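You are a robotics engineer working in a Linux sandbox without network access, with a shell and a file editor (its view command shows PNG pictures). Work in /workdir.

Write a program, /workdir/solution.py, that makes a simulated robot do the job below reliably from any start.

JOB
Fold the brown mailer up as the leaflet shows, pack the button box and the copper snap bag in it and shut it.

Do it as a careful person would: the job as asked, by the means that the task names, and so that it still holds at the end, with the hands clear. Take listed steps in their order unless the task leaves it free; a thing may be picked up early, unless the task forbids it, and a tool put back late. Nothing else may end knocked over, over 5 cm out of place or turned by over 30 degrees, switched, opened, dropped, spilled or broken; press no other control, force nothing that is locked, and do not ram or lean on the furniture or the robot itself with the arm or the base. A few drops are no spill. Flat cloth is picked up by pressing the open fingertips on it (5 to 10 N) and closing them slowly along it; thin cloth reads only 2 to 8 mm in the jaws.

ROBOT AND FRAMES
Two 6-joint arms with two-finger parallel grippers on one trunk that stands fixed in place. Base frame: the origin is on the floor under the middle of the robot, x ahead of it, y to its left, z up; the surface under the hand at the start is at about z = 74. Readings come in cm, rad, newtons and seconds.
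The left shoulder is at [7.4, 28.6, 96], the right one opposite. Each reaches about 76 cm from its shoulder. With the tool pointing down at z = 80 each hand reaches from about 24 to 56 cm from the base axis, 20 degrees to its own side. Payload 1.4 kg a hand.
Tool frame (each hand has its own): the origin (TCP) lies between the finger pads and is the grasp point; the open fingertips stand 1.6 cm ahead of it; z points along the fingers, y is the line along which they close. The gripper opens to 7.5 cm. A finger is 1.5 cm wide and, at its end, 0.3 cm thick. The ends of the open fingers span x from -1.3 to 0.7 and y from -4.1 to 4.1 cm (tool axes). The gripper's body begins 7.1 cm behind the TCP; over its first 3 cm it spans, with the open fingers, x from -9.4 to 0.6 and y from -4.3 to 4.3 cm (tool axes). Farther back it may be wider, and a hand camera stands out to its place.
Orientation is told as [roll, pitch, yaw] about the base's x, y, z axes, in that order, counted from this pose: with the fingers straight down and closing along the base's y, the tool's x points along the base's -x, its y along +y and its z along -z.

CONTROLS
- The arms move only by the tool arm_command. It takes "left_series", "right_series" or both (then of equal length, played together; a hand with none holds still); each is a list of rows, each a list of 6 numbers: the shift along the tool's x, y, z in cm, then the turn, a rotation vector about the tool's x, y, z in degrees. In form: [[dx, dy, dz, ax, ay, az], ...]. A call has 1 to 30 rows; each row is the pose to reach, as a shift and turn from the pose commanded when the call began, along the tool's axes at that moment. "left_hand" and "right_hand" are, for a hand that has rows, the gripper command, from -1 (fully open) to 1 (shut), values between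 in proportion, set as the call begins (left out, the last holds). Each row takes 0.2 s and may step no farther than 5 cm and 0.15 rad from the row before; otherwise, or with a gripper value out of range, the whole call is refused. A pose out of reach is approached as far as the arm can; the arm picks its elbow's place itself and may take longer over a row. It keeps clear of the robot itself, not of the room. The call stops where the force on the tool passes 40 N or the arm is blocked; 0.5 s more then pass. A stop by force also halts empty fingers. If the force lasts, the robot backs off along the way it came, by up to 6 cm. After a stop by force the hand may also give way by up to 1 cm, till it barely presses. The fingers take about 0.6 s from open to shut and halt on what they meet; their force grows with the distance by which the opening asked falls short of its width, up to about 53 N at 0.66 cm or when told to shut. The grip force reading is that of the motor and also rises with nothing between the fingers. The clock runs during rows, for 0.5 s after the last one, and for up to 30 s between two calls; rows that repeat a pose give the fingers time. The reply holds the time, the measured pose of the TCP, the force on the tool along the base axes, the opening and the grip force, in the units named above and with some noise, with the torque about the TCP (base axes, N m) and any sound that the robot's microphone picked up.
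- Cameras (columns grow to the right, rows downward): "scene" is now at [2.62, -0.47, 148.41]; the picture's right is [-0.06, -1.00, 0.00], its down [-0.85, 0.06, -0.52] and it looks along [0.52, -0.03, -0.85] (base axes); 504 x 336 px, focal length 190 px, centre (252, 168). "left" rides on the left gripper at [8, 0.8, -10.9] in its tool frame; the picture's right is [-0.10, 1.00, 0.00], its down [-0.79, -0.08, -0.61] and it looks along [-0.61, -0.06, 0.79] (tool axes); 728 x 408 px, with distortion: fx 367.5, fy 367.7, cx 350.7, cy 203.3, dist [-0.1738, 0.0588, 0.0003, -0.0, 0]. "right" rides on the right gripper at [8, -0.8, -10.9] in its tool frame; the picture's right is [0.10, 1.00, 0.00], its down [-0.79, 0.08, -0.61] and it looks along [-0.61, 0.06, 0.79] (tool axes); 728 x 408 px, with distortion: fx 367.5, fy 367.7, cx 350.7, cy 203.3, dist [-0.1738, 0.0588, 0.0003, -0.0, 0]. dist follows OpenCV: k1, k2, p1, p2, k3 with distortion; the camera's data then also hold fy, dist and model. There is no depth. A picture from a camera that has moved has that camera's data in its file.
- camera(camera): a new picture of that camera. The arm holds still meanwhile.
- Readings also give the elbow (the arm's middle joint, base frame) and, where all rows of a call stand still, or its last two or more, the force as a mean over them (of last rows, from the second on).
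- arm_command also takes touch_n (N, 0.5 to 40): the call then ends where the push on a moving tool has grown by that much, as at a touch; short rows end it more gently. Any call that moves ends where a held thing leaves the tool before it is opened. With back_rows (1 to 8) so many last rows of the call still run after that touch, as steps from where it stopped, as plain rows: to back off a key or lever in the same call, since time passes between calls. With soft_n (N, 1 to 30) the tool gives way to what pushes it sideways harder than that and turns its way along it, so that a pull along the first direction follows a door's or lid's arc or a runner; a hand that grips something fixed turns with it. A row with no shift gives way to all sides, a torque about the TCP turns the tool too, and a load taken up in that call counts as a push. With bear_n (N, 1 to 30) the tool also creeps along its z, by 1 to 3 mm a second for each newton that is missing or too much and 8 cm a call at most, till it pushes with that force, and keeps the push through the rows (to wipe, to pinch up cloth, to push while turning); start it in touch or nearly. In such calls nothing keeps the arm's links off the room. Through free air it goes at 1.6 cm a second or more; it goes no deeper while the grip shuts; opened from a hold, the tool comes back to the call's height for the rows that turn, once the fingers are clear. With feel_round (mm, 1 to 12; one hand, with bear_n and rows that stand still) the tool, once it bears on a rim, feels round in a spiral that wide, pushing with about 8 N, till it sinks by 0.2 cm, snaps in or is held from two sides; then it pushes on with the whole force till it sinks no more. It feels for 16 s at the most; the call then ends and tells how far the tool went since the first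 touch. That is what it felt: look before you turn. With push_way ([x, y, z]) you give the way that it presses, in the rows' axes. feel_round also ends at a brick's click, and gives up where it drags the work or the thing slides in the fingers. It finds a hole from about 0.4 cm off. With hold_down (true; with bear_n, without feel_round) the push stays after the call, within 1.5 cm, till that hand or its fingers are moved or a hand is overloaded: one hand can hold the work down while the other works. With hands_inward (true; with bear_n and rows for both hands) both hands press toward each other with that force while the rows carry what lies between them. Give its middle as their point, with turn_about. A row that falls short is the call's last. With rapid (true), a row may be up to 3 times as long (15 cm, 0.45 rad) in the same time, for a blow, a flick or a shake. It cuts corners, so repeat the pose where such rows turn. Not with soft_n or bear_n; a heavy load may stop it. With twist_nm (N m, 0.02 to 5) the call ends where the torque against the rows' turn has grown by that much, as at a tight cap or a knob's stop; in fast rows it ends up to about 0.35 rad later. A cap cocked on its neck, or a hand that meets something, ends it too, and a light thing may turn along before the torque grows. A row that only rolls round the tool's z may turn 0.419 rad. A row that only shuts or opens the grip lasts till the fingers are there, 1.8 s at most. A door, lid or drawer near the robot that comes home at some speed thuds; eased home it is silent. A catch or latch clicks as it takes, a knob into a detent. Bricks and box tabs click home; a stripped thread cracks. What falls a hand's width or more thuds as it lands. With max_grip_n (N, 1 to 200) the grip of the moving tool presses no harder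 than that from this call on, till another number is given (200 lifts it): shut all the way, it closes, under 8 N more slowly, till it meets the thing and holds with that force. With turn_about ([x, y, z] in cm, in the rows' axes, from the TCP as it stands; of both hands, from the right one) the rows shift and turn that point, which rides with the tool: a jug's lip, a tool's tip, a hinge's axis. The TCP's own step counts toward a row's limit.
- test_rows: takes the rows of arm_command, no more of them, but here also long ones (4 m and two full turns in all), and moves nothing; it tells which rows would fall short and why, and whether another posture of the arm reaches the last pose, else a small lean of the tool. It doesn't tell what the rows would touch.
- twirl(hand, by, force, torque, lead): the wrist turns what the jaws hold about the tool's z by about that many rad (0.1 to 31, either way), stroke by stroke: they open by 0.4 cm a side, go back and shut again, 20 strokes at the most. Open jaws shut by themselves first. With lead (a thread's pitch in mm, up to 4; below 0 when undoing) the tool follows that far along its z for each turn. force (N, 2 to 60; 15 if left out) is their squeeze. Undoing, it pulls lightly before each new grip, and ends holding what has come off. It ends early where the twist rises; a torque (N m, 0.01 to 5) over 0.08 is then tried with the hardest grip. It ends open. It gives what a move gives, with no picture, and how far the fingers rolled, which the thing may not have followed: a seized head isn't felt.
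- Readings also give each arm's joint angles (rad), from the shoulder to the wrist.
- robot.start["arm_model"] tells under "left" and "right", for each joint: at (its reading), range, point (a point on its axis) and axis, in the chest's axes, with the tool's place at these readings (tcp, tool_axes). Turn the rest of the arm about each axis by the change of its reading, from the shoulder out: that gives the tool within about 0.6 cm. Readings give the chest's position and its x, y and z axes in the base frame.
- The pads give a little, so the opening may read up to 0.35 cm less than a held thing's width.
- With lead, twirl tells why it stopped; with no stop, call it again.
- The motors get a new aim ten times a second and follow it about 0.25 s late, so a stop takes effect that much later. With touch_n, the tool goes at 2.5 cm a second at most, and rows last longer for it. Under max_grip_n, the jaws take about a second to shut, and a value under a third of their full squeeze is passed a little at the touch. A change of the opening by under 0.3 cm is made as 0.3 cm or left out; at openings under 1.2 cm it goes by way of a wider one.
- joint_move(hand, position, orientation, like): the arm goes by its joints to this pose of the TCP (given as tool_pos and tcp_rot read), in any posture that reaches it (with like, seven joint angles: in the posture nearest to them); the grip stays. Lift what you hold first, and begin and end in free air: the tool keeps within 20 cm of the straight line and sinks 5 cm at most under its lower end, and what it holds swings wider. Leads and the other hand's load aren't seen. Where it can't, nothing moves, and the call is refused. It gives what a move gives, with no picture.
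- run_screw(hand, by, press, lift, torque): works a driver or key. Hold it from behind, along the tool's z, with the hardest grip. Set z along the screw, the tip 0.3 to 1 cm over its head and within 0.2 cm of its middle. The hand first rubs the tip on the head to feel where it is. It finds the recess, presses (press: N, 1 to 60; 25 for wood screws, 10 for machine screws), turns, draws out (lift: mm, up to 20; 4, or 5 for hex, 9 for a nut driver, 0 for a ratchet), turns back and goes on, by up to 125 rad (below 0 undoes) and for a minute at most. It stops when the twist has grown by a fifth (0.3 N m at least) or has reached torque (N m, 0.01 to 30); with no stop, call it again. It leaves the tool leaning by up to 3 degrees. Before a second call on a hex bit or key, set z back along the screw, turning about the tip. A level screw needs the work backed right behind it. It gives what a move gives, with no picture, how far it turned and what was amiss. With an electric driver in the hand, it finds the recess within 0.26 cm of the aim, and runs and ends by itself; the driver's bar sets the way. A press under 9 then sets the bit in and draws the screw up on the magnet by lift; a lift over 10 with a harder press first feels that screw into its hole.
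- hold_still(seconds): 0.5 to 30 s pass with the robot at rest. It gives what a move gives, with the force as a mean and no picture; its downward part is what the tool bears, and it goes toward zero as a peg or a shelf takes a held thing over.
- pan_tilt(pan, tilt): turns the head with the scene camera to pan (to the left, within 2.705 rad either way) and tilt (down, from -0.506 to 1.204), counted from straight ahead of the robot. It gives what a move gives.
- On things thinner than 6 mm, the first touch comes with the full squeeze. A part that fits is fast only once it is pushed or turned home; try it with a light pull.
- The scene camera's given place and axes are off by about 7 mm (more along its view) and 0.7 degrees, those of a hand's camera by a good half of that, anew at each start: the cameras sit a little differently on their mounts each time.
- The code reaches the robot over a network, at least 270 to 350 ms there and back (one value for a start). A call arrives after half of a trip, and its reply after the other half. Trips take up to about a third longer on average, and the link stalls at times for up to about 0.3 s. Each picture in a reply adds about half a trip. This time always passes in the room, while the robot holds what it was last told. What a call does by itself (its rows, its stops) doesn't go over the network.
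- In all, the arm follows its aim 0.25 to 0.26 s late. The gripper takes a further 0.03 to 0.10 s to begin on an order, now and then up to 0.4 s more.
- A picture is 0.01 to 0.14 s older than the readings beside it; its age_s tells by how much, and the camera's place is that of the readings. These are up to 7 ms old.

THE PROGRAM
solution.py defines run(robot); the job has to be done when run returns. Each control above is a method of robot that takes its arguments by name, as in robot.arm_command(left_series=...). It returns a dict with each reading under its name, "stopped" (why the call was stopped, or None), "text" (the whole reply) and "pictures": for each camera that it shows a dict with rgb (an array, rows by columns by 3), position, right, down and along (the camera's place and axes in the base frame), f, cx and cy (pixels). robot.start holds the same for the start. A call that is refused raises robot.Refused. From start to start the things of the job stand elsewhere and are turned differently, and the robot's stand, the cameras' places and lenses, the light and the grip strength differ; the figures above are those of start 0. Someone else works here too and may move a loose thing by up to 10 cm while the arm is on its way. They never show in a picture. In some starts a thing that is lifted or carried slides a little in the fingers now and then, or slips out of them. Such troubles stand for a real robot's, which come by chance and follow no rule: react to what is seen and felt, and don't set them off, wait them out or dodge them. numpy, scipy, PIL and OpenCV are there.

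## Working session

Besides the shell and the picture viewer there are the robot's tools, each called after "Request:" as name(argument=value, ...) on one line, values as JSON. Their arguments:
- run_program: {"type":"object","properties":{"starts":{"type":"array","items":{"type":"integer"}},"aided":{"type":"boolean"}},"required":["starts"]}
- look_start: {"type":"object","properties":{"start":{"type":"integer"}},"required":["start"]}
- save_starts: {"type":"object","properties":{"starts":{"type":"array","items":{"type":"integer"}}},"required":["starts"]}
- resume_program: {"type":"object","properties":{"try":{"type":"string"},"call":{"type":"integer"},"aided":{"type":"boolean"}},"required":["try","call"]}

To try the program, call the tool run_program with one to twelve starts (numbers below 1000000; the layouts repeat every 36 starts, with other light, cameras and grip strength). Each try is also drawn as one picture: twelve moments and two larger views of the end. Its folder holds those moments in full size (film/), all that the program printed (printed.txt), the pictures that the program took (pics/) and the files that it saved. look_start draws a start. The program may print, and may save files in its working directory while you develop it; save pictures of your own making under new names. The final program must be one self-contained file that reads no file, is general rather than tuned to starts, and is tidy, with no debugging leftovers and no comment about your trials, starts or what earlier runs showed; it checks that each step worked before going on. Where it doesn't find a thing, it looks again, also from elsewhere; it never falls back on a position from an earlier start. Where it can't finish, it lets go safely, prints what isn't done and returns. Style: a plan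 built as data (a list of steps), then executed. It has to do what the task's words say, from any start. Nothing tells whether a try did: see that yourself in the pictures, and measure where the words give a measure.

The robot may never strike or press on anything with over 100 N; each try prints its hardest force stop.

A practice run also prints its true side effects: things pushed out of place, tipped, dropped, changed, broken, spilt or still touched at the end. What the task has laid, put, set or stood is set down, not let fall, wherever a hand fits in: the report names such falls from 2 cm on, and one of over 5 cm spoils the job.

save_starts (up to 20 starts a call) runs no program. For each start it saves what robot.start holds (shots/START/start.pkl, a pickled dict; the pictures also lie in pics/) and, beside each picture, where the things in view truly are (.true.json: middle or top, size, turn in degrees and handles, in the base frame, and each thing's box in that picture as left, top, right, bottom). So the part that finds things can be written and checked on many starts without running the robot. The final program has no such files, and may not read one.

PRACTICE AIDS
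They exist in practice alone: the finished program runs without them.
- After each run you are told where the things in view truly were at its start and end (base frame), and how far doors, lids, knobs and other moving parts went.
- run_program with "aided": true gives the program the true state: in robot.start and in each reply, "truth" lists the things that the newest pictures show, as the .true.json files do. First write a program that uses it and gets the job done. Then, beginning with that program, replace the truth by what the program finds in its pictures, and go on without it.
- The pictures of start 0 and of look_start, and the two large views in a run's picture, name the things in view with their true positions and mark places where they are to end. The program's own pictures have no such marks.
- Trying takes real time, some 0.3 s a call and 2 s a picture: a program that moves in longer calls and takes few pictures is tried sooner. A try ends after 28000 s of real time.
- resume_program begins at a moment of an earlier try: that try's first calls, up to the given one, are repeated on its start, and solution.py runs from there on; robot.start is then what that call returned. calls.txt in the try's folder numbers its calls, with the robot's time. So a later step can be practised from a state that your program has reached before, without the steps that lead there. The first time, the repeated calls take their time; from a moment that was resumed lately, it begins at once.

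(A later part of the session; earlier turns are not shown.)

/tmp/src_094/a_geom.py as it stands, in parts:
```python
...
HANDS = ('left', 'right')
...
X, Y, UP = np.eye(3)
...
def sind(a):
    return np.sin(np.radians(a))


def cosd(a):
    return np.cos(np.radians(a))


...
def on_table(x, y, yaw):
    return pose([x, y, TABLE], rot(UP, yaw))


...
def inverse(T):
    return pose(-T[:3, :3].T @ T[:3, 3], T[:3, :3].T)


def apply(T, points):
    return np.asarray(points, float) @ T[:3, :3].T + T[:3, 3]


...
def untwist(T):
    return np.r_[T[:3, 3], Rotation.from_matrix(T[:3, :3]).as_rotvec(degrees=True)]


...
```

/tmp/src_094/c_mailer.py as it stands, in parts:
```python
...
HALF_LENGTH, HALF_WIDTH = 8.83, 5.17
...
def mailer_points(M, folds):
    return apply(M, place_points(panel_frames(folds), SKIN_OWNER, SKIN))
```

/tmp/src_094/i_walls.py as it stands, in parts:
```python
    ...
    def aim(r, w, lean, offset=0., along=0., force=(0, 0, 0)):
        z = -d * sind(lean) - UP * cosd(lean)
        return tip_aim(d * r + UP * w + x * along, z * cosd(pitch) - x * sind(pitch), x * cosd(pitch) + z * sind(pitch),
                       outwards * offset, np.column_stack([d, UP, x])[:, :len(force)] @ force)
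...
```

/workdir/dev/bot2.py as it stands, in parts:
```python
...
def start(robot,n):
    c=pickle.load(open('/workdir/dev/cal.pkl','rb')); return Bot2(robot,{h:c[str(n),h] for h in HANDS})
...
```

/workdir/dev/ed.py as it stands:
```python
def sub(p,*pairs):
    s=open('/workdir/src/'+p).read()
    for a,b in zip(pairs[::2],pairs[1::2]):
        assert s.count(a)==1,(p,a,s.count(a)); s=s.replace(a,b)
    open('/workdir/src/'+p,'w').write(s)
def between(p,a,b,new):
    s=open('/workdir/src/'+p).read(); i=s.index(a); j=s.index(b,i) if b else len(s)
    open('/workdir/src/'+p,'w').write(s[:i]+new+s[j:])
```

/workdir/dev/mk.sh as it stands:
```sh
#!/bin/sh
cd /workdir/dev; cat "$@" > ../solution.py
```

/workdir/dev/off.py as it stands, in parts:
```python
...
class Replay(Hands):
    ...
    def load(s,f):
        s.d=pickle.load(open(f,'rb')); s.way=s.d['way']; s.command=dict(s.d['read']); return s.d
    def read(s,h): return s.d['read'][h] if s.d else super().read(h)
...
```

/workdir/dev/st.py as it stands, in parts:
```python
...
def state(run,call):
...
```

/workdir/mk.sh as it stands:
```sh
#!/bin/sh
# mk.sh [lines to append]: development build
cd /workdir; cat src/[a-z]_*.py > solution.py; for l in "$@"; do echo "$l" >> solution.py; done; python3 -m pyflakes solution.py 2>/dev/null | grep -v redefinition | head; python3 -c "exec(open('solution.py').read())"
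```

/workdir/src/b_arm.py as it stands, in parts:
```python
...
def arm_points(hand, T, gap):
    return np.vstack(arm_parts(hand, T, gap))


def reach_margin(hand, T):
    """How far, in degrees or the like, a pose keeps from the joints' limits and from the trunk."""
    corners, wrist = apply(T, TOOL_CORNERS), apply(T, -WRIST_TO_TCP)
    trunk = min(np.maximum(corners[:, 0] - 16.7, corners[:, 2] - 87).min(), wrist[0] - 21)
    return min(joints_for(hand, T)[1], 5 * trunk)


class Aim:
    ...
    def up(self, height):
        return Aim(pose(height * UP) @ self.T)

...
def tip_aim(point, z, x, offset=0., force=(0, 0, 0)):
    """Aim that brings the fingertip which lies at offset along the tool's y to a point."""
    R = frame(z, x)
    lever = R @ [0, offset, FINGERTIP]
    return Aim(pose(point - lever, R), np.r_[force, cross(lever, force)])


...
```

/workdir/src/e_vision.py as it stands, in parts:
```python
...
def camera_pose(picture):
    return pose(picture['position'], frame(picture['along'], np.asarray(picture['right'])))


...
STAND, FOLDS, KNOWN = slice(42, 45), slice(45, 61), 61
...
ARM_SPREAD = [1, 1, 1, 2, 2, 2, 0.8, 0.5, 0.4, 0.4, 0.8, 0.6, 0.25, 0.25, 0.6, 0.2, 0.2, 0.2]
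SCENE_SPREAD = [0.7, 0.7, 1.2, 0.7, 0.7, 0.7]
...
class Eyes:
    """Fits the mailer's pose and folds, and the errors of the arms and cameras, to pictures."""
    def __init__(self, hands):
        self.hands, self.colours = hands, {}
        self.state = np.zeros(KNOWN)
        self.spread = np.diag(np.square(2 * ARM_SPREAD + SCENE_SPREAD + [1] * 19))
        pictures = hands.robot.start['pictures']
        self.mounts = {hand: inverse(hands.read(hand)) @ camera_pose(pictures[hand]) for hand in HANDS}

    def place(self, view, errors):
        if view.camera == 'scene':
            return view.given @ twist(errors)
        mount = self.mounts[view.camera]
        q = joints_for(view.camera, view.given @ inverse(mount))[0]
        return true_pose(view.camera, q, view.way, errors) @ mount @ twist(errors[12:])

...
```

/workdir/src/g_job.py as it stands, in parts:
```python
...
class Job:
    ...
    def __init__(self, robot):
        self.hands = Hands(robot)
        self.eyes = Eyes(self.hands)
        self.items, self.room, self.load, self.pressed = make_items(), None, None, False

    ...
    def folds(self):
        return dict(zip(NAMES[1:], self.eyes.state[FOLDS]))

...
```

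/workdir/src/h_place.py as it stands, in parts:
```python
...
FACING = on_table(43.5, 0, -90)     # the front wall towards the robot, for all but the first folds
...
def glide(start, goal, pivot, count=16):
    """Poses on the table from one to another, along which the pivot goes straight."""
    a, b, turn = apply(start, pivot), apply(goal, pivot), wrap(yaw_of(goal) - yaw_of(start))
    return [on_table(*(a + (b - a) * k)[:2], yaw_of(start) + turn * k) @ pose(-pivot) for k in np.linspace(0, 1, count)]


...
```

View /workdir/v/a.png

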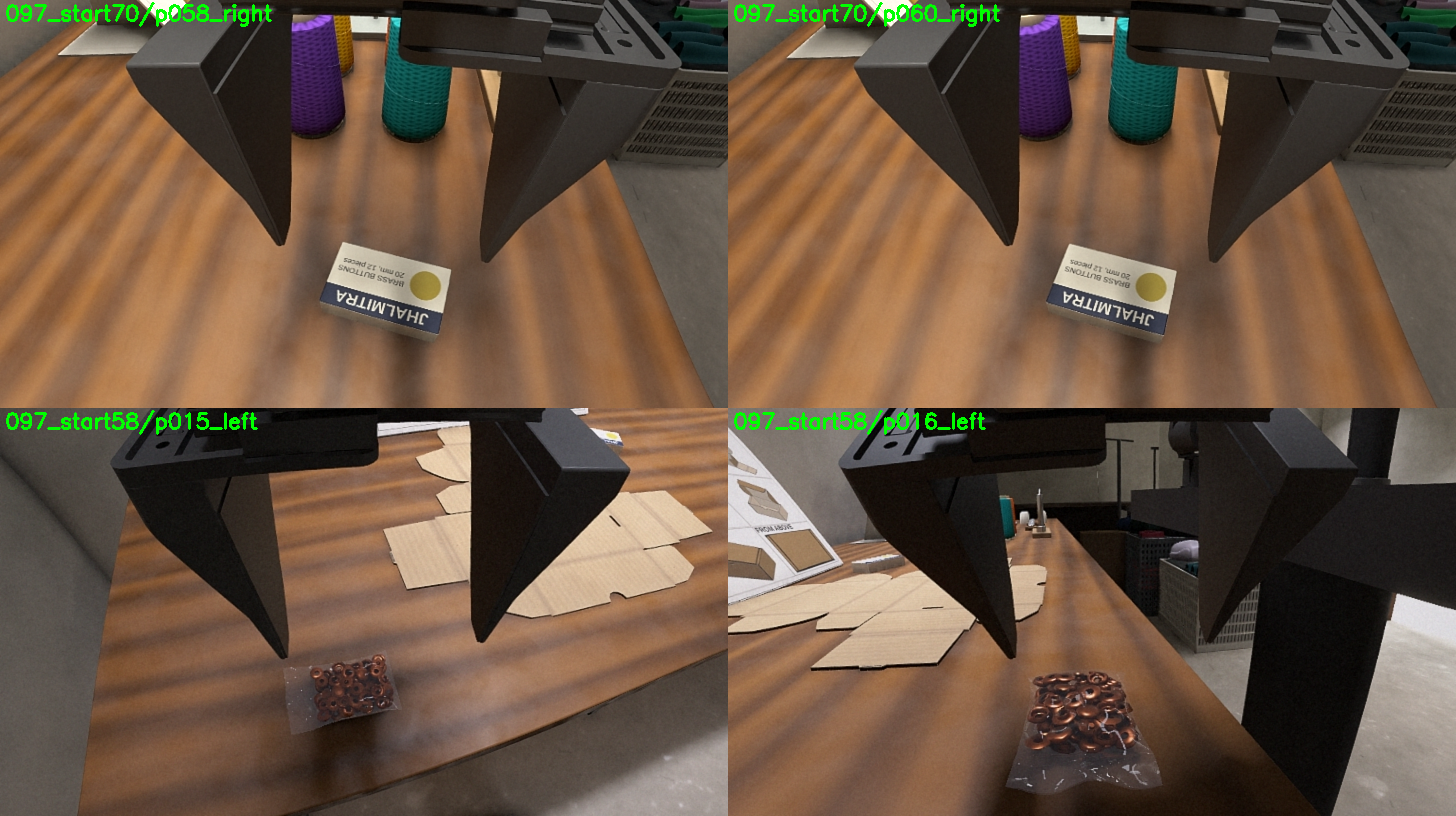

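```bash
cd /workdir; python3 - <<'E'
exec(open('dev/ed.py').read())
sub('e_vision.py','''        self.hands, self.colours = hands, {}
        self.state = np.zeros(KNOWN)
        self.spread = np.diag(np.square(2 * ARM_SPREAD + SCENE_SPREAD + [1] * 19))
        pictures = hands.robot.start['pictures']
        self.mounts = {hand: inverse(hands.read(hand)) @ camera_pose(pictures[hand]) for hand in HANDS}
''','''        pictures = hands.robot.start['pictures']
        self.hands = hands
        self.mounts = {hand: inverse(hands.read(hand)) @ camera_pose(pictures[hand]) for hand in HANDS}
        self.forget()

    def forget(self):
        self.state, self.colours = np.zeros(KNOWN), {}
        self.spread = np.diag(np.square(2 * ARM_SPREAD + SCENE_SPREAD + [1] * 19))
''')
sub('g_job.py','self.eyes = Eyes(self.hands)\n            view','self.eyes.forget()\n            view')
E
python3 - <<'E'
exec(open('/workdir/dev/off.py').read())
for r in ('094_start36','097_start36'):
    d=pickle.load(open(f'/workdir/runs/{r}/p003_right.pkl','rb')); print(r,untwist(d['mounts']['right']))
E
grep -A22 "^36 " runs/097_start52/log.txt | cut -c1-200 | head -40
```

```text
094_start36 [  8.    -0.82 -10.94 -30.34 -27.73  81.17]
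097_start36 [  7.53  15.15 -18.59 -22.96  -3.25  66.05]
36 72 l2 42.4,10.0,1.7 e-0.2,-0.7,1.2 g0.4 F15 | bag=38.6,38.6,75.0,-81.0 
37 73 l3 40.8,9.4,1.8 e-1.8,-1.2,1.3 g4.7 F4 | bag=38.7,38.3,74.9,-81.0 stopped in row 2 (left hand): the force on the tool passed i
38 74 l3 43.6,10.3,1.6 e1.0,-0.4,1.1 g7.5 F15 r3 -34.0,18.4,21.6 e-0.1,0.1,0.1 g0.0 F3 | bag=39.0,39.3,74.8,-81.0 
39 76 l4 43.0,14.7,6.3 e1.4,0.3,-0.1 g7.5 F2 |  
40 78 hold_still |  
> [40] move copper snap bag o:    cpu 2.1
# lay the blank sideways
41 84 l28 17.0,7.0,2.3 e1.7,-0.4,-1.7 g0.0 F4 r28 -15.4,-7.7,4.1 e-0.1,-0.3,0.1 g0.0 F4 |  
42 88 l12 17.3,7.4,0.7 e3.4,1.5,0.7 g0.0 F15 r12 -14.3,-6.3,-0.1 e-0.4,-0.4,-0.1 g0.0 F8 |  
43 94 l24 17.6,7.8,1.0 e9.3,11.1,1.0 g0.0 F1 r24 -11.6,16.3,0.8 e0.6,-2.5,0.8 g0.0 F1 | M=36.2,-2.3,46.0 stopped in row 24 (left hand): the arm was blocked (hand on 
44 95 l1 17.0,7.2,0.7 e-0.6,-0.6,-0.4 g0.0 F8 |  
45 96 l3 17.3,8.0,1.0 e-0.2,0.2,-0.0 g2.0 F7 | M=35.9,-2.2,47.0 
46 98 l7 15.6,5.9,9.9 e-0.5,-0.6,-0.9 g2.0 F2 |  
47 100 r1 -11.5,16.4,0.8 e0.1,0.0,0.0 g0.0 F2 |  
48 101 r3 -11.7,16.5,0.8 e-0.1,0.2,0.1 g2.0 F2 | Lto=1 M=37.3,-1.3,45.0 
49 103 r7 -11.7,16.9,10.8 e0.0,-0.0,0.1 g2.0 F3 |  
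50 107 l13 22.8,16.3,24.9 e-0.1,-0.1,-1.3 g2.0 F5 r13 -14.3,15.2,26.2 e-0.2,0.1,-0.0 g2.0 F2 |  
51 109 l2 22.9,16.3,24.9 e-0.1,-0.2,-1.2 g0.0 F2 r2 -14.4,15.2,26.2 e-0.2,0.2,0.0 g0.0 F2 |  
55 119 hold_still |  
> [55] lay blank sideways:  off 0.1,-0.1,0.0  stopped in row 24 (left hand): the arm was blocked (hand on something outside); the commanded pose is now the measured one cpu 7.9
# lay the blank sideways
56 122 l12 9.4,21.2,2.2 e-0.1,-1.4,-1.8 g0.0 F2 r12 0.1,-12.7,3.8 e0.1,0.3,-0.2 g0.0 F8 |  
57 124 l12 9.4,21.6,0.6 e1.5,0.1,0.6 g0.0 F0 r12 -0.2,-12.7,1.6 e-0.2,-1.9,1.6 g0.0 F1 |  stopped in row 4 (left hand): the force on the tool passed i
```

```bash
cd /workdir; python3 - <<'E'
exec(open('/workdir/dev/st.py').read())
job=state('097_start39',357); print(job.eyes.state[STAND],job.eyes.state[FOLDS].round())
goal=FACING
poses = glide(job.M, goal, 0 * UP)
behind = mailer_points(np.eye(4), job.folds); behind = cKDTree(behind[behind[:, 1] > 2])
for hand, way, u, lean in itertools.product(HANDS, (1, -1), (-4, 4), (0, 25, -15)):
    z = -UP * cosd(lean) - way * X * sind(lean)
    grip = tip_aim([u, -HALF_WIDTH - 3.5 * cosd(job.folds['front']), 3.6], z, way * X)
    M=poses[0]
    clear = min(behind.query(apply(inverse(M), arm_points(hand, M @ aim.T, 3)))[0].min() for aim in (grip, grip.up(6)))
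    print(hand,way,u,lean,round(reach_margin(hand, M @ grip.T)), round(reach_margin(hand, M @ grip.up(6).T) + 4), round(4 * clear - 4))
E
```

```text
[ 46.6    0.13 -88.74] [90. 89. -1. 26. 90. 90. 90. 90. 90. -0. 90. 90. 90. 89. 90. -1.]
left 1 -4 0 -5 -1 -3
left 1 -4 25 -16 -12 -4
left 1 -4 -15 0 4 2
left 1 4 0 -13 -9 -2
left 1 4 25 -23 -19 12
left 1 4 -15 -10 -6 -2
left -1 -4 0 32 25 -2
left -1 -4 25 58 51 -3
left -1 -4 -15 12 4 6
left -1 4 0 6 1 13
left -1 4 25 54 47 2
left -1 4 -15 -32 -35 13
right 1 -4 0 8 1 13
right 1 -4 25 53 46 1
right 1 -4 -15 -29 -32 13
right 1 4 0 32 25 -2
right 1 4 25 57 50 -3
right 1 4 -15 13 5 5
right -1 -4 0 -11 -7 -1
right -1 -4 25 -21 -17 12
right -1 -4 -15 -7 -3 -2
right -1 4 0 -2 2 -3
right -1 4 25 -14 -10 -3
right -1 4 -15 3 7 1
```

```bash
cd /workdir; cat > dev/w23.py <<'E'
exec(open('/workdir/dev/st.py').read())
job=state('097_start39',357)
behind = mailer_points(np.eye(4), job.folds); behind = cKDTree(behind[behind[:, 1] > 2])
def room(hand, M, grip):
    clear = min(behind.query(apply(inverse(M), arm_points(hand, M @ aim.T, 3)))[0].min() for aim in (grip, grip.up(6)))
    return min(reach_margin(hand, M @ grip.T), reach_margin(hand, M @ grip.up(6).T) + 4, 4 * clear - 4)
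for leans in ((0,25,-15),(0,25,45,-15)):
  print(leans)
  for x in (36,39,43.5,47,50,54):
    row=[]
    for y,t in ((0,0),(7,0),(0,20),(7,20),(7,-20),(0,45)):
        poses=glide(on_table(x,y,-90+t),FACING,0*UP); o=[]
        for hand, way, u, lean in itertools.product(HANDS, (1, -1), (-4, 4), leans):
            z = -UP * cosd(lean) - way * X * sind(lean)
            grip = tip_aim([u, -HALF_WIDTH - 3.5 * cosd(job.folds['front']), 3.6], z, way * X)
            m = list(itertools.takewhile(lambda margin: margin > 6, (room(hand, M, grip) for M in poses)))
            o.append((len(m),round(min(m,default=0)),lean))
        row.append(max(o))
    print(x,row)
E
python3 dev/w23.py
```

```text
(0, 25, -15)
36 [(16, 13, 0), (16, 13, 0), (16, 13, 0), (16, 13, 0), (16, 10, 0), (16, 9, 0)]
39 [(16, 13, 0), (16, 13, 0), (16, 13, 0), (16, 13, 0), (16, 8, 0), (14, 6, 25)]
43.5 [(16, 13, 0), (16, 13, 0), (16, 9, 0), (16, 13, 0), (16, 6, 0), (13, 7, 25)]
47 [(0, 0, 25), (16, 13, 0), (16, 7, 0), (16, 12, 0), (11, 6, 25), (13, 7, 25)]
50 [(0, 0, 25), (16, 13, 0), (16, 6, 0), (5, 6, 25), (6, 7, -15), (13, 7, 25)]
54 [(0, 0, 25), (0, 0, 25), (8, 6, 25), (1, 6, 25), (6, 7, -15), (9, 6, 25)]
(0, 25, 45, -15)
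36 [(16, 13, 0), (16, 13, 0), (16, 13, 0), (16, 13, 0), (16, 10, 0), (16, 9, 0)]
39 [(16, 13, 0), (16, 13, 0), (16, 13, 0), (16, 13, 0), (16, 8, 0), (14, 6, 25)]
43.5 [(16, 13, 0), (16, 13, 0), (16, 9, 0), (16, 13, 0), (16, 6, 0), (13, 7, 25)]
47 [(0, 0, 45), (16, 13, 0), (16, 7, 0), (16, 12, 0), (11, 6, 25), (13, 7, 25)]
50 [(0, 0, 45), (16, 13, 0), (16, 6, 0), (5, 6, 25), (9, 6, 45), (13, 7, 25)]
54 [(0, 0, 45), (0, 0, 45), (8, 6, 45), (5, 6, 45), (9, 6, 45), (12, 6, 45)]
```

```bash
cd /workdir; sed -i 's/for leans in .*/for leans in ((0,8,16,25,40,-15),):/; s/(-4, 4), leans/(-4.5,-2.5,2.5,4.5), leans/' dev/w23.py; python3 dev/w23.py
```

```text
(0, 8, 16, 25, 40, -15)
36 [(16, 13, 0), (16, 13, 0), (16, 13, 0), (16, 13, 0), (16, 12, 0), (16, 13, 0)]
39 [(16, 13, 0), (16, 13, 0), (16, 13, 0), (16, 13, 0), (16, 10, 0), (16, 12, 8)]
43.5 [(16, 13, 0), (16, 13, 0), (16, 12, 8), (16, 13, 0), (16, 8, 0), (16, 8, 16)]
47 [(16, 11, 8), (16, 13, 0), (16, 9, 0), (16, 13, 0), (16, 7, 0), (14, 6, 25)]
50 [(0, 0, 40), (16, 13, 0), (16, 8, 0), (16, 12, 8), (9, 6, 40), (14, 6, 25)]
54 [(0, 0, 40), (16, 6, 8), (9, 6, 25), (16, 8, 16), (8, 7, 40), (12, 7, 40)]
```

```bash
cd /workdir; python3 - <<'E'
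exec(open('dev/ed.py').read())
sub('h_place.py','(-4, 4), (0, 25, -15))','(-4, 4), (0, 8, 16, 25, -15))')
E
./mk.sh "USE_TRUTH = 'x'"
```

```text
(no output)
```

Request:
run_program(starts=[36,39,48,52,58,70], aided=true)

```text
start 36: the program ran to its end; ended at 1012 s after 431 calls; force stops 0; side effects: none; picture: runs/098_start36/film.png
truly, at the start (base frame, cm): brown mailer middle [50.9, -8.9, 74.1], turned 96.0 degrees; button box middle [39.8, -39.4, 74.9], turned 35.0 degrees; brown mailer inside top [50.5, -9.0, 74.3], turned 96.0 degrees; copper snap bag middle [42.7, 19.9, 74.9], turned -64.0 degrees; brown mailer right lid wing middle [33.6, -0.8, 74.1], turned to 0.0 degrees (shut 90.0, open 0.0); brown mailer right back ear middle [41.7, 0.9, 74.1], turned to 0.0 degrees (shut 90.0, open 0.0); brown mailer right inner wall middle [48.8, 9.6, 74.1], turned to -0.0 degrees (shut 90.0, open 0.0); brown mailer tuck flap middle [27.1, -11.5, 74.1], turned to -0.0 degrees (shut 90.0, open 0.0); brown mailer right wall top middle [49.2, 6.3, 74.1], turned to -0.0 degrees (shut 90.0, open 0.0); brown mailer left lid wing middle [35.8, -20.6, 74.1], turned to 0.0 degrees (shut 90.0, open 0.0); brown mailer right outer wall middle [49.6, 2.9, 74.1], turned to -0.0 degrees (shut 90.0, open 0.0); brown mailer lid middle [34.7, -10.7, 74.1], turned to -0.0 degrees (shut 90.0, open 0.0); brown mailer back wall middle [42.7, -9.8, 74.1], turned to -0.0 degrees (shut 90.0, open 0.0); brown mailer left back ear middle [44.0, -20.5, 74.1], turned to 0.0 degrees (shut 90.0, open 0.0); brown mailer right front ear middle [57.7, 2.7, 74.1], turned to -0.0 degrees (shut 90.0, open 0.0); brown mailer left outer wall middle [52.2, -20.7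, 74.1], turned to -0.0 degrees (shut 90.0, open 0.0)
truly, at the end (base frame, cm): brown mailer middle [43.4, -0.5, 74.1], turned -91.0 degrees; brown mailer right wall top middle [43.3, -9.0, 80.3], turned to 89.1 degrees (shut 90.0, open 0.0); brown mailer right front ear middle [40.4, -9.0, 77.1], turned to 89.4 degrees (shut 90.0, open 0.0); brown mailer left wall top middle [43.5, 8.0, 80.3], turned to 89.8 degrees (shut 90.0, open 0.0); brown mailer right outer wall middle [43.3, -9.3, 77.2], turned to 89.5 degrees (shut 90.0, open 0.0); brown mailer right lid wing middle [43.5, -7.8, 77.8], turned to 99.0 degrees (shut 90.0, open 0.0); brown mailer right inner wall middle [43.3, -8.6, 77.3], turned to 90.3 degrees (shut 90.0, open 0.0); brown mailer left outer wall middle [43.5, 8.4, 77.2], turned to 89.5 degrees (shut 90.0, open 0.0); brown mailer left lid wing middle [43.6, 7.1, 77.8], turned to 92.8 degrees (shut 90.0, open 0.0); brown mailer left inner wall middle [43.5, 7.7, 77.3], turned to 89.5 degrees (shut 90.0, open 0.0); brown mailer front wall middle [38.2, -0.4, 77.2], turned to 89.2 degrees (shut 90.0, open 0.0); brown mailer lid middle [43.5, -0.5, 80.0], turned to 91.5 degrees (shut 90.0, open 0.0); brown mailer tuck flap middle [38.5, -0.4, 77.1], turned to 88.1 degrees (shut 90.0, open 0.0); brown mailer back wall middle [48.5, -0.5, 77.2], turned to 91.2 degrees (shut 90.0, open 0.0)
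truly, parts that move: brown mailer right lid wing turns from 90 (shut) to 0 (open) degrees: 0 at the start, 0 to 171 on the way, 99 at the end; brown mailer right back ear turns from 90 (shut) to 0 (open) degrees: 0 at the start, -23.9 to 143.6 on the way, 89.4 at the end; brown mailer right inner wall turns from 90 (shut) to 0 (open) degrees: -0 at the start, -0 to 119.5 on the way, 90.3 at the end; brown mailer tuck flap turns from 90 (shut) to 0 (open) degrees: -0 at the start, -0 to 115.8 on the way, 88.1 at the end; brown mailer right wall top turns from 90 (shut) to 0 (open) degrees: -0 at the start, -0 to 99.5 on the way, 89.1 at the end; brown mailer left lid wing turns from 90 (shut) to 0 (open) degrees: 0 at the start, 0 to 159.3 on the way, 92.8 at the end; brown mailer right outer wall turns from 90 (shut) to 0 (open) degrees: -0 at the start, -0.1 to 90.4 on the way, 89.5 at the end; brown mailer lid turns from 90 (shut) to 0 (open) degrees: -0 at the start, -9.6 to 91.5 on the way, 91.5 at the end
[25] edge 33 far 74 M 51.3,-9.2,96.1 G 0.4,-0.3,0.1
The mailer is folded, packed and shut.
last: [431] press lid home: 92 88 off 0.0,0.1,0.5   t=1012

start 39: the program ran to its end; ended at 928 s after 407 calls; force stops 0; side effects: none; picture: runs/098_start39/film.png
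truly, at the start (base frame, cm): brown mailer middle [30.9, 4.5, 74.1], turned -61.0 degrees; button box middle [43.1, -25.6, 74.9], turned 154.0 degrees; brown mailer inside top [31.3, 4.7, 74.3], turned -61.0 degrees; copper snap bag middle [36.7, 31.6, 74.9], turned 73.0 degrees; brown mailer right front ear middle [29.2, -8.8, 74.1], turned to -0.0 degrees (shut 90.0, open 0.0); brown mailer right outer wall middle [36.8, -5.8, 74.1], turned to -0.0 degrees (shut 90.0, open 0.0); brown mailer right wall top middle [38.4, -8.8, 74.1], turned to -0.0 degrees (shut 90.0, open 0.0); brown mailer right inner wall middle [40.0, -11.7, 74.1], turned to -0.0 degrees (shut 90.0, open 0.0); brown mailer front wall middle [23.8, 0.5, 74.1], turned to 0.0 degrees (shut 90.0, open 0.0); brown mailer right back ear middle [43.2, -0.9, 74.1], turned to 0.0 degrees (shut 90.0, open 0.0); brown mailer back wall middle [38.1, 8.6, 74.1], turned to -0.0 degrees (shut 90.0, open 0.0); brown mailer right lid wing middle [50.0, 3.8, 74.1], turned to 0.0 degrees (shut 90.0, open 0.0); brown mailer left front ear middle [18.6, 10.0, 74.1], turned to -0.0 degrees (shut 90.0, open 0.0); brown mailer lid middle [45.1, 12.5, 74.1], turned to -0.0 degrees (shut 90.0, open 0.0); brown mailer left outer wall middle [25.1, 14.9, 74.1], turned to -0.0 degrees (shut 90.0, open 0.0); brown mailer left back ear middle [32.7, 17.8, 74.1], turned to 0.0 degrees (shut 90.0, open 0.0)
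truly, at the end (base frame, cm): brown mailer middle [45.0, -0.6, 74.1], turned -94.0 degrees; brown mailer right wall top middle [44.4, -9.1, 80.3], turned to 88.3 degrees (shut 90.0, open 0.0); brown mailer left wall top middle [45.5, 7.9, 80.3], turned to 85.1 degrees (shut 90.0, open 0.0); brown mailer left front ear middle [42.6, 8.1, 77.1], turned to 89.4 degrees (shut 90.0, open 0.0); brown mailer right outer wall middle [44.4, -9.4, 77.2], turned to 89.5 degrees (shut 90.0, open 0.0); brown mailer right lid wing middle [44.6, -8.0, 77.8], turned to 95.8 degrees (shut 90.0, open 0.0); brown mailer right inner wall middle [44.4, -8.7, 77.3], turned to 91.0 degrees (shut 90.0, open 0.0); brown mailer left outer wall middle [45.5, 8.3, 77.2], turned to 89.6 degrees (shut 90.0, open 0.0); brown mailer left lid wing middle [45.6, 6.9, 77.8], turned to 95.7 degrees (shut 90.0, open 0.0); brown mailer left inner wall middle [45.5, 7.6, 77.3], turned to 94.2 degrees (shut 90.0, open 0.0); brown mailer front wall middle [39.8, -0.2, 77.2], turned to 89.2 degrees (shut 90.0, open 0.0); brown mailer lid middle [45.0, -0.6, 80.0], turned to 91.5 degrees (shut 90.0, open 0.0); brown mailer tuck flap middle [40.1, -0.2, 77.1], turned to 88.1 degrees (shut 90.0, open 0.0); brown mailer back wall middle [50.0, -0.9, 77.2], turned to 91.2 degrees (shut 90.0, open 0.0); teal thread cone middle [36.5, -49.2, 79.6], turned 120.0 degrees; knurled mast rod middle [26.5, -51.0, 81.0], turned -90.0 degrees
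truly, parts that move: brown mailer right front ear turns from 90 (shut) to 0 (open) degrees: -0 at the start, -29.3 to 145.5 on the way, 89.4 at the end; brown mailer right outer wall turns from 90 (shut) to 0 (open) degrees: -0 at the start, -0 to 90.4 on the way, 89.5 at the end; brown mailer right wall top turns from 90 (shut) to 0 (open) degrees: -0 at the start, -0 to 99.6 on the way, 88.3 at the end; brown mailer right inner wall turns from 90 (shut) to 0 (open) degrees: -0 at the start, -0.1 to 119.6 on the way, 91 at the end; brown mailer front wall turns from 90 (shut) to 0 (open) degrees: 0 at the start, 0 to 148.9 on the way, 89.2 at the end; brown mailer right back ear turns from 90 (shut) to 0 (open) degrees: 0 at the start, -23.9 to 140 on the way, 89.4 at the end; brown mailer back wall turns from 90 (shut) to 0 (open) degrees: -0 at the start, -0.1 to 146.4 on the way, 91.2 at the end; brown mailer right lid wing turns from 90 (shut) to 0 (open) degrees: 0 at the start, 0 to 164.8 on the way, 95.8 at the end
[25] edge 21 far 63 M 30.0,4.7,-60.4 G -0.9,0.2,0.6
The mailer is folded, packed and shut.
last: [407] press lid home: 92 88 off -0.0,-0.0,0.5 {'Lto': 4, 'Lin': -5}  t=928

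start 48: the program ran to its end; ended at 1000 s after 419 calls; force stops 0; side effects: none; picture: runs/098_start48/film.png
truly, at the start (base frame, cm): brown mailer middle [46.1, -0.3, 74.1], turned 101.0 degrees; button box middle [53.2, -28.8, 74.9], turned 8.0 degrees; brown mailer inside top [45.8, -0.4, 74.3], turned 101.0 degrees; copper snap bag middle [34.0, 31.4, 74.9], turned 3.0 degrees; brown mailer left lid wing middle [32.2, -13.2, 74.1], turned to 0.0 degrees (shut 90.0, open 0.0); brown mailer lid middle [30.2, -3.5, 74.1], turned to -0.0 degrees (shut 90.0, open 0.0); brown mailer left back ear middle [40.4, -12.4, 74.1], turned to 0.0 degrees (shut 90.0, open 0.0); brown mailer tuck flap middle [22.7, -5.0, 74.1], turned to -0.0 degrees (shut 90.0, open 0.0); brown mailer back wall middle [38.1, -1.9, 74.1], turned to -0.0 degrees (shut 90.0, open 0.0); brown mailer right back ear middle [36.1, 8.6, 74.1], turned to 0.0 degrees (shut 90.0, open 0.0); brown mailer right lid wing middle [28.3, 6.2, 74.1], turned to 0.0 degrees (shut 90.0, open 0.0); brown mailer left outer wall middle [48.5, -12.0, 74.1], turned to -0.0 degrees (shut 90.0, open 0.0); brown mailer right inner wall middle [42.5, 17.9, 74.1], turned to -0.0 degrees (shut 90.0, open 0.0); brown mailer right wall top middle [43.1, 14.7, 74.1], turned to -0.0 degrees (shut 90.0, open 0.0); brown mailer left wall top middle [49.1, -15.3, 74.1], turned to -0.0 degrees (shut 90.0, open 0.0); brown mailer right outer wall middle [43.8, 11.4, 74.1], turned to -0.0 degrees (shut 90.0, open 0.0)
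truly, at the end (base frame, cm): brown mailer middle [44.0, 0.0, 74.1], turned -95.0 degrees; brown mailer right wall top middle [43.2, -8.5, 80.3], turned to 84.5 degrees (shut 90.0, open 0.0); brown mailer left wall top middle [44.7, 8.5, 80.3], turned to 88.0 degrees (shut 90.0, open 0.0); brown mailer left front ear middle [41.8, 8.8, 77.1], turned to 89.4 degrees (shut 90.0, open 0.0); brown mailer right outer wall middle [43.2, -8.8, 77.2], turned to 89.6 degrees (shut 90.0, open 0.0); brown mailer right lid wing middle [43.5, -7.4, 77.8], turned to 98.0 degrees (shut 90.0, open 0.0); brown mailer right inner wall middle [43.3, -8.1, 77.3], turned to 94.8 degrees (shut 90.0, open 0.0); brown mailer left lid wing middle [44.8, 7.6, 77.8], turned to 91.9 degrees (shut 90.0, open 0.0); brown mailer left outer wall middle [44.7, 8.8, 77.2], turned to 89.5 degrees (shut 90.0, open 0.0); brown mailer left inner wall middle [44.7, 8.1, 77.3], turned to 91.3 degrees (shut 90.0, open 0.0); brown mailer front wall middle [38.8, 0.5, 77.2], turned to 89.2 degrees (shut 90.0, open 0.0); brown mailer tuck flap middle [39.1, 0.4, 77.1], turned to 88.1 degrees (shut 90.0, open 0.0); brown mailer lid middle [44.0, 0.0, 80.0], turned to 91.5 degrees (shut 90.0, open 0.0); brown mailer back wall middle [49.0, -0.4, 77.2], turned to 91.2 degrees (shut 90.0, open 0.0); knurled mast rod middle [31.5, -46.0, 81.0], turned -90.0 degrees; teal thread cone middle [41.5, -44.2, 79.6], turned 120.0 degrees
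truly, parts that move: brown mailer left lid wing turns from 90 (shut) to 0 (open) degrees: 0 at the start, -0.1 to 157.2 on the way, 91.9 at the end; brown mailer lid turns from 90 (shut) to 0 (open) degrees: -0 at the start, -8.9 to 91.5 on the way, 91.5 at the end; brown mailer left back ear turns from 90 (shut) to 0 (open) degrees: 0 at the start, -20 to 127.5 on the way, 89.4 at the end; brown mailer tuck flap turns from 90 (shut) to 0 (open) degrees: -0 at the start, -0 to 115.9 on the way, 88.1 at the end; brown mailer back wall turns from 90 (shut) to 0 (open) degrees: -0 at the start, -0 to 145 on the way, 91.2 at the end; brown mailer right back ear turns from 90 (shut) to 0 (open) degrees: 0 at the start, -20 to 146.1 on the way, 89.4 at the end; brown mailer right lid wing turns from 90 (shut) to 0 (open) degrees: 0 at the start, -4.8 to 168.5 on the way, 98 at the end; brown mailer left outer wall turns from 90 (shut) to 0 (open) degrees: -0 at the start, -0 to 90.4 on the way, 89.5 at the end
[25] edge 23 far 68 M 45.3,0.5,101.9 G -0.8,0.8,0.9
The mailer is folded, packed and shut.
last: [419] press lid home: 92 88 off -0.0,-0.0,0.3 {'Rto': 5, 'Rin': -5}  t=1000

start 52: the program ran to its end; ended at 969 s after 391 calls; force stops 1, the hardest at 40 N; side effects: none; picture: runs/098_start52/film.png
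truly, at the start (base frame, cm): brown mailer middle [47.3, -5.1, 74.1], turned 88.0 degrees; button box middle [42.5, -48.0, 74.9], turned 4.0 degrees; brown mailer inside top [46.9, -5.0, 74.3], turned 88.0 degrees; copper snap bag middle [29.1, 17.0, 74.9], turned 180.0 degrees; knurled mast rod middle [26.5, -61.0, 81.0], turned -90.0 degrees; plain mast rod middle [26.5, -66.5, 81.0], turned -90.0 degrees; teal thread cone middle [36.5, -59.2, 79.6], turned 120.0 degrees; orange thread cone middle [36.5, -68.5, 79.6], turned -20.0 degrees; brown mailer right lid wing middle [31.4, 5.4, 74.1], turned to 0.0 degrees (shut 90.0, open 0.0); peg block middle [26.5, -66.0, 75.2], turned -90.0 degrees; brown mailer tuck flap middle [23.4, -4.3, 74.1], turned to -0.0 degrees (shut 90.0, open 0.0); brown mailer lid middle [31.1, -4.5, 74.1], turned to -0.0 degrees (shut 90.0, open 0.0); black thumb nut middle [26.5, -71.5, 76.1], turned -90.0 degrees; purple thread cone middle [46.0, -59.2, 79.6], turned 50.0 degrees; brown mailer right back ear middle [39.6, 5.9, 74.1], turned to 0.0 degrees (shut 90.0, open 0.0); brown mailer back wall middle [39.1, -4.8, 74.1], turned to -0.0 degrees (shut 90.0, open 0.0)
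truly, at the end (base frame, cm): brown mailer middle [46.8, -0.2, 74.1], turned -91.0 degrees; button box middle [47.1, -2.9, 75.2], turned -2.0 degrees; brown mailer inside top [47.2, -0.2, 74.3], turned -91.0 degrees; copper snap bag middle [46.3, 3.4, 75.2]; brown mailer right lid wing middle [49.7, -7.7, 85.3], turned to 97.2 degrees (shut 90.0, open 0.0); brown mailer left lid wing middle [52.2, 9.6, 85.2], turned to 1.5 degrees (shut 90.0, open 0.0); brown mailer right wall top middle [46.6, -8.7, 80.3], turned to 87.6 degrees (shut 90.0, open 0.0); brown mailer tuck flap middle [50.1, -0.3, 92.1], turned to 44.7 degrees (shut 90.0, open 0.0); brown mailer left wall top middle [47.0, 8.3, 80.2], turned to 93.3 degrees (shut 90.0, open 0.0); brown mailer right outer wall middle [46.6, -9.0, 77.2], turned to 89.5 degrees (shut 90.0, open 0.0); brown mailer right inner wall middle [46.6, -8.3, 77.3], turned to 91.7 degrees (shut 90.0, open 0.0); brown mailer left outer wall middle [47.0, 8.7, 77.2], turned to 89.6 degrees (shut 90.0, open 0.0); brown mailer left inner wall middle [47.0, 7.9, 77.2], turned to 86.0 degrees (shut 90.0, open 0.0); brown mailer lid middle [52.0, -0.3, 85.2], turned to 0.2 degrees (shut 90.0, open 0.0); brown mailer front wall middle [41.7, -0.1, 77.2], turned to 90.1 degrees (shut 90.0, open 0.0); brown mailer back wall middle [52.0, -0.3, 77.2], turned to 89.6 degrees (shut 90.0, open 0.0)
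truly, parts that move: brown mailer right lid wing turns from 90 (shut) to 0 (open) degrees: 0 at the start, -0.1 to 168.5 on the way, 97.2 at the end; brown mailer tuck flap turns from 90 (shut) to 0 (open) degrees: -0 at the start, -0 to 78.6 on the way, 44.7 at the end; brown mailer lid turns from 90 (shut) to 0 (open) degrees: -0 at the start, -8.1 to 10.4 on the way, 0.2 at the end; brown mailer right back ear turns from 90 (shut) to 0 (open) degrees: 0 at the start, -21.8 to 138.4 on the way, 89.4 at the end; brown mailer back wall turns from 90 (shut) to 0 (open) degrees: -0 at the start, -0 to 145.6 on the way, 89.6 at the end; brown mailer right inner wall turns from 90 (shut) to 0 (open) degrees: -0 at the start, -0 to 119.4 on the way, 91.7 at the end; brown mailer left lid wing turns from 90 (shut) to 0 (open) degrees: 0 at the start, -0.1 to 1.7 on the way, 1.5 at the end; brown mailer left inner wall turns from 90 (shut) to 0 (open) degrees: -0 at the start, -0 to 113.8 on the way, 86 at the end
[25] edge 19 far 61 M 46.6,-4.9,88.1 G -0.7,0.2,0.1
Stopped: the mailer is not to be made out.  Not done: shut the lid; press the lid home.
last: [368] fold right wing: 97 off 0.0,1.1,1.7 {'li': 6, 'tu': -5, 'Rwi': -8}  t=967

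start 58: the program ran to its end; ended at 355 s after 127 calls; force stops 0; side effects: none; picture: runs/098_start58/film.png
truly, at the start (base frame, cm): brown mailer middle [48.0, -5.4, 74.1], turned -93.0 degrees; button box middle [65.2, -25.1, 74.9], turned 59.0 degrees; brown mailer inside top [48.4, -5.4, 74.3], turned -93.0 degrees; copper snap bag middle [35.9, 25.4, 74.9], turned -5.0 degrees; knurled mast rod middle [36.5, -61.0, 81.0], turned -90.0 degrees; plain mast rod middle [36.5, -66.5, 81.0], turned -90.0 degrees; teal thread cone middle [46.5, -59.2, 79.6], turned 120.0 degrees; peg block middle [36.5, -66.0, 75.2], turned -90.0 degrees; orange thread cone middle [46.5, -68.5, 79.6], turned -20.0 degrees; black thumb nut middle [36.5, -71.5, 76.1], turned -90.0 degrees; brown mailer left front ear middle [40.6, 5.8, 74.1], turned to -0.0 degrees (shut 90.0, open 0.0); purple thread cone middle [56.0, -59.2, 79.6], turned 50.0 degrees; brown mailer front wall middle [39.9, -4.9, 74.1], turned to -0.0 degrees (shut 90.0, open 0.0); yellow thread cone middle [56.0, -68.5, 79.6], turned -90.0 degrees; brown mailer left outer wall middle [48.7, 6.5, 74.1], turned to -0.0 degrees (shut 90.0, open 0.0); brown mailer left wall top middle [48.9, 9.9, 74.1], turned to -0.0 degrees (shut 90.0, open 0.0)
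truly, at the end (base frame, cm): brown mailer middle [48.0, -5.4, 74.1], turned -93.0 degrees; button box middle [65.2, -25.1, 74.9], turned 59.0 degrees; brown mailer inside top [48.4, -5.4, 74.3], turned -93.0 degrees; copper snap bag middle [35.9, 25.4, 74.9], turned -5.0 degrees; brown mailer left inner wall middle [49.1, 13.2, 74.1], turned to 0.0 degrees (shut 90.0, open 0.0); brown mailer left wall top middle [48.9, 9.9, 74.1], turned to -0.0 degrees (shut 90.0, open 0.0); brown mailer left front ear middle [40.6, 5.8, 74.1], turned to -0.0 degrees (shut 90.0, open 0.0); brown mailer left outer wall middle [48.7, 6.5, 74.1], turned to -0.0 degrees (shut 90.0, open 0.0); brown mailer right front ear middle [39.4, -15.6, 74.1], turned to -0.0 degrees (shut 90.0, open 0.0); brown mailer right wall top middle [47.2, -20.6, 74.1], turned to -0.0 degrees (shut 90.0, open 0.0); brown mailer right outer wall middle [47.3, -17.3, 74.1], turned to -0.0 degrees (shut 90.0, open 0.0); brown mailer right inner wall middle [47.0, -23.9, 74.1], turned to -0.0 degrees (shut 90.0, open 0.0); brown mailer left back ear middle [56.7, 4.9, 74.1], turned to 0.0 degrees (shut 90.0, open 0.0); brown mailer front wall middle [39.9, -4.9, 74.1], turned to -0.0 degrees (shut 90.0, open 0.0); brown mailer right back ear middle [55.5, -16.6, 74.1], turned to 0.0 degrees (shut 90.0, open 0.0); brown mailer left lid wing middle [64.8, 3.6, 74.1], turned to 0.0 degrees (shut 90.0, open 0.0)
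truly, parts that move: brown mailer left front ear turns from 90 (shut) to 0 (open) degrees: -0 at the start, -0 to -0 on the way, -0 at the end; brown mailer front wall turns from 90 (shut) to 0 (open) degrees: -0 at the start, -0 to -0 on the way, -0 at the end; brown mailer left outer wall turns from 90 (shut) to 0 (open) degrees: -0 at the start, -0 to -0 on the way, -0 at the end; brown mailer left wall top turns from 90 (shut) to 0 (open) degrees: -0 at the start, -0 to -0 on the way, -0 at the end; brown mailer right inner wall turns from 90 (shut) to 0 (open) degrees: -0 at the start, -0 to -0 on the way, -0 at the end; brown mailer left inner wall turns from 90 (shut) to 0 (open) degrees: 0 at the start, 0 to 0 on the way, 0 at the end; brown mailer right front ear turns from 90 (shut) to 0 (open) degrees: -0 at the start, -0 to -0 on the way, -0 at the end; brown mailer right wall top turns from 90 (shut) to 0 (open) degrees: -0 at the start, -0 to -0 on the way, -0 at the end
[25] edge 28 far 76 M 47.1,-5.3,-93.4 G -0.9,0.1,-0.4
Stopped: could not move the copper snap bag out of the way.  Not done: lay the blank sideways; fold the front and back walls up; fold the left ears in; fold the right ears in; roll the right wall in; roll the left wall in; pack the button box; pack the copper snap bag; shut the lid; press the lid home.
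last: [127] move copper snap bag o:   the copper snap bag was not made out from near t=355

start 70: the program ran to its end; ended at 960 s after 419 calls; force stops 0; side effects: none; picture: runs/098_start70/film.png
truly, at the start (base frame, cm): brown mailer middle [52.7, -17.3, 74.1], turned 65.0 degrees; button box middle [40.1, -41.5, 74.9], turned 25.0 degrees; brown mailer inside top [52.4, -17.1, 74.3], turned 65.0 degrees; copper snap bag middle [64.6, 25.2, 74.9], turned 138.0 degrees; knurled mast rod middle [41.5, -61.0, 81.0], turned -90.0 degrees; plain mast rod middle [41.5, -66.5, 81.0], turned -90.0 degrees; peg block middle [41.5, -66.0, 75.2], turned -90.0 degrees; black thumb nut middle [41.5, -71.5, 76.1], turned -90.0 degrees; teal thread cone middle [51.5, -59.2, 79.6], turned 120.0 degrees; orange thread cone middle [51.5, -68.5, 79.6], turned -20.0 degrees; brown mailer left inner wall middle [45.0, -34.2, 74.1], turned to -0.0 degrees (shut 90.0, open 0.0); purple thread cone middle [61.0, -59.2, 79.6], turned 50.0 degrees; yellow thread cone middle [61.0, -68.5, 79.6], turned -90.0 degrees; brown mailer left wall top middle [46.4, -31.2, 74.1], turned to -0.0 degrees (shut 90.0, open 0.0); brown mailer left outer wall middle [47.8, -28.1, 74.1], turned to -0.0 degrees (shut 90.0, open 0.0); brown mailer left back ear middle [40.9, -23.7, 74.1], turned to 0.0 degrees (shut 90.0, open 0.0)
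truly, at the end (base frame, cm): brown mailer right wall top middle [45.9, -9.7, 80.3], turned to 87.3 degrees (shut 90.0, open 0.0); brown mailer left wall top middle [45.1, 7.3, 80.3], turned to 87.5 degrees (shut 90.0, open 0.0); brown mailer right lid wing middle [46.0, -8.8, 77.8], turned to 92.9 degrees (shut 90.0, open 0.0); brown mailer right outer wall middle [45.9, -10.1, 77.2], turned to 89.5 degrees (shut 90.0, open 0.0); brown mailer right inner wall middle [45.9, -9.4, 77.3], turned to 92.1 degrees (shut 90.0, open 0.0); brown mailer left outer wall middle [45.1, 7.6, 77.2], turned to 89.5 degrees (shut 90.0, open 0.0); brown mailer left inner wall middle [45.2, 6.9, 77.3], turned to 91.9 degrees (shut 90.0, open 0.0); brown mailer left lid wing middle [45.3, 6.1, 77.8], turned to 101.0 degrees (shut 90.0, open 0.0); brown mailer front wall middle [40.3, -1.5, 77.2], turned to 89.2 degrees (shut 90.0, open 0.0); brown mailer lid middle [45.6, -1.2, 80.0], turned to 91.4 degrees (shut 90.0, open 0.0); brown mailer tuck flap middle [40.6, -1.4, 77.1], turned to 88.2 degrees (shut 90.0, open 0.0); brown mailer back wall middle [50.6, -1.0, 77.2], turned to 91.2 degrees (shut 90.0, open 0.0)
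truly, parts that move: brown mailer left inner wall turns from 90 (shut) to 0 (open) degrees: -0 at the start, -0 to 119.3 on the way, 91.9 at the end; brown mailer left wall top turns from 90 (shut) to 0 (open) degrees: -0 at the start, -0 to 99.7 on the way, 87.5 at the end; brown mailer left outer wall turns from 90 (shut) to 0 (open) degrees: -0 at the start, -2.1 to 90.4 on the way, 89.5 at the end; brown mailer left back ear turns from 90 (shut) to 0 (open) degrees: 0 at the start, -23.9 to 140.9 on the way, 89.4 at the end; brown mailer left lid wing turns from 90 (shut) to 0 (open) degrees: 0 at the start, 0 to 172 on the way, 101 at the end; brown mailer left front ear turns from 90 (shut) to 0 (open) degrees: -0 at the start, -29.1 to 146.2 on the way, 89.4 at the end; brown mailer lid turns from 90 (shut) to 0 (open) degrees: -0 at the start, -9.4 to 91.5 on the way, 91.4 at the end; brown mailer back wall turns from 90 (shut) to 0 (open) degrees: -0 at the start, -0.1 to 146.4 on the way, 91.2 at the end
[25] edge 22 far 81 M 52.8,-17.5,65.2 G 0.1,-0.2,0.2
Stopped: the mailer is not to be made out.  Not done: shut the lid; press the lid home.
last: [402] fold left wing: 102 off 0.0,0.4,1.0   t=959
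```

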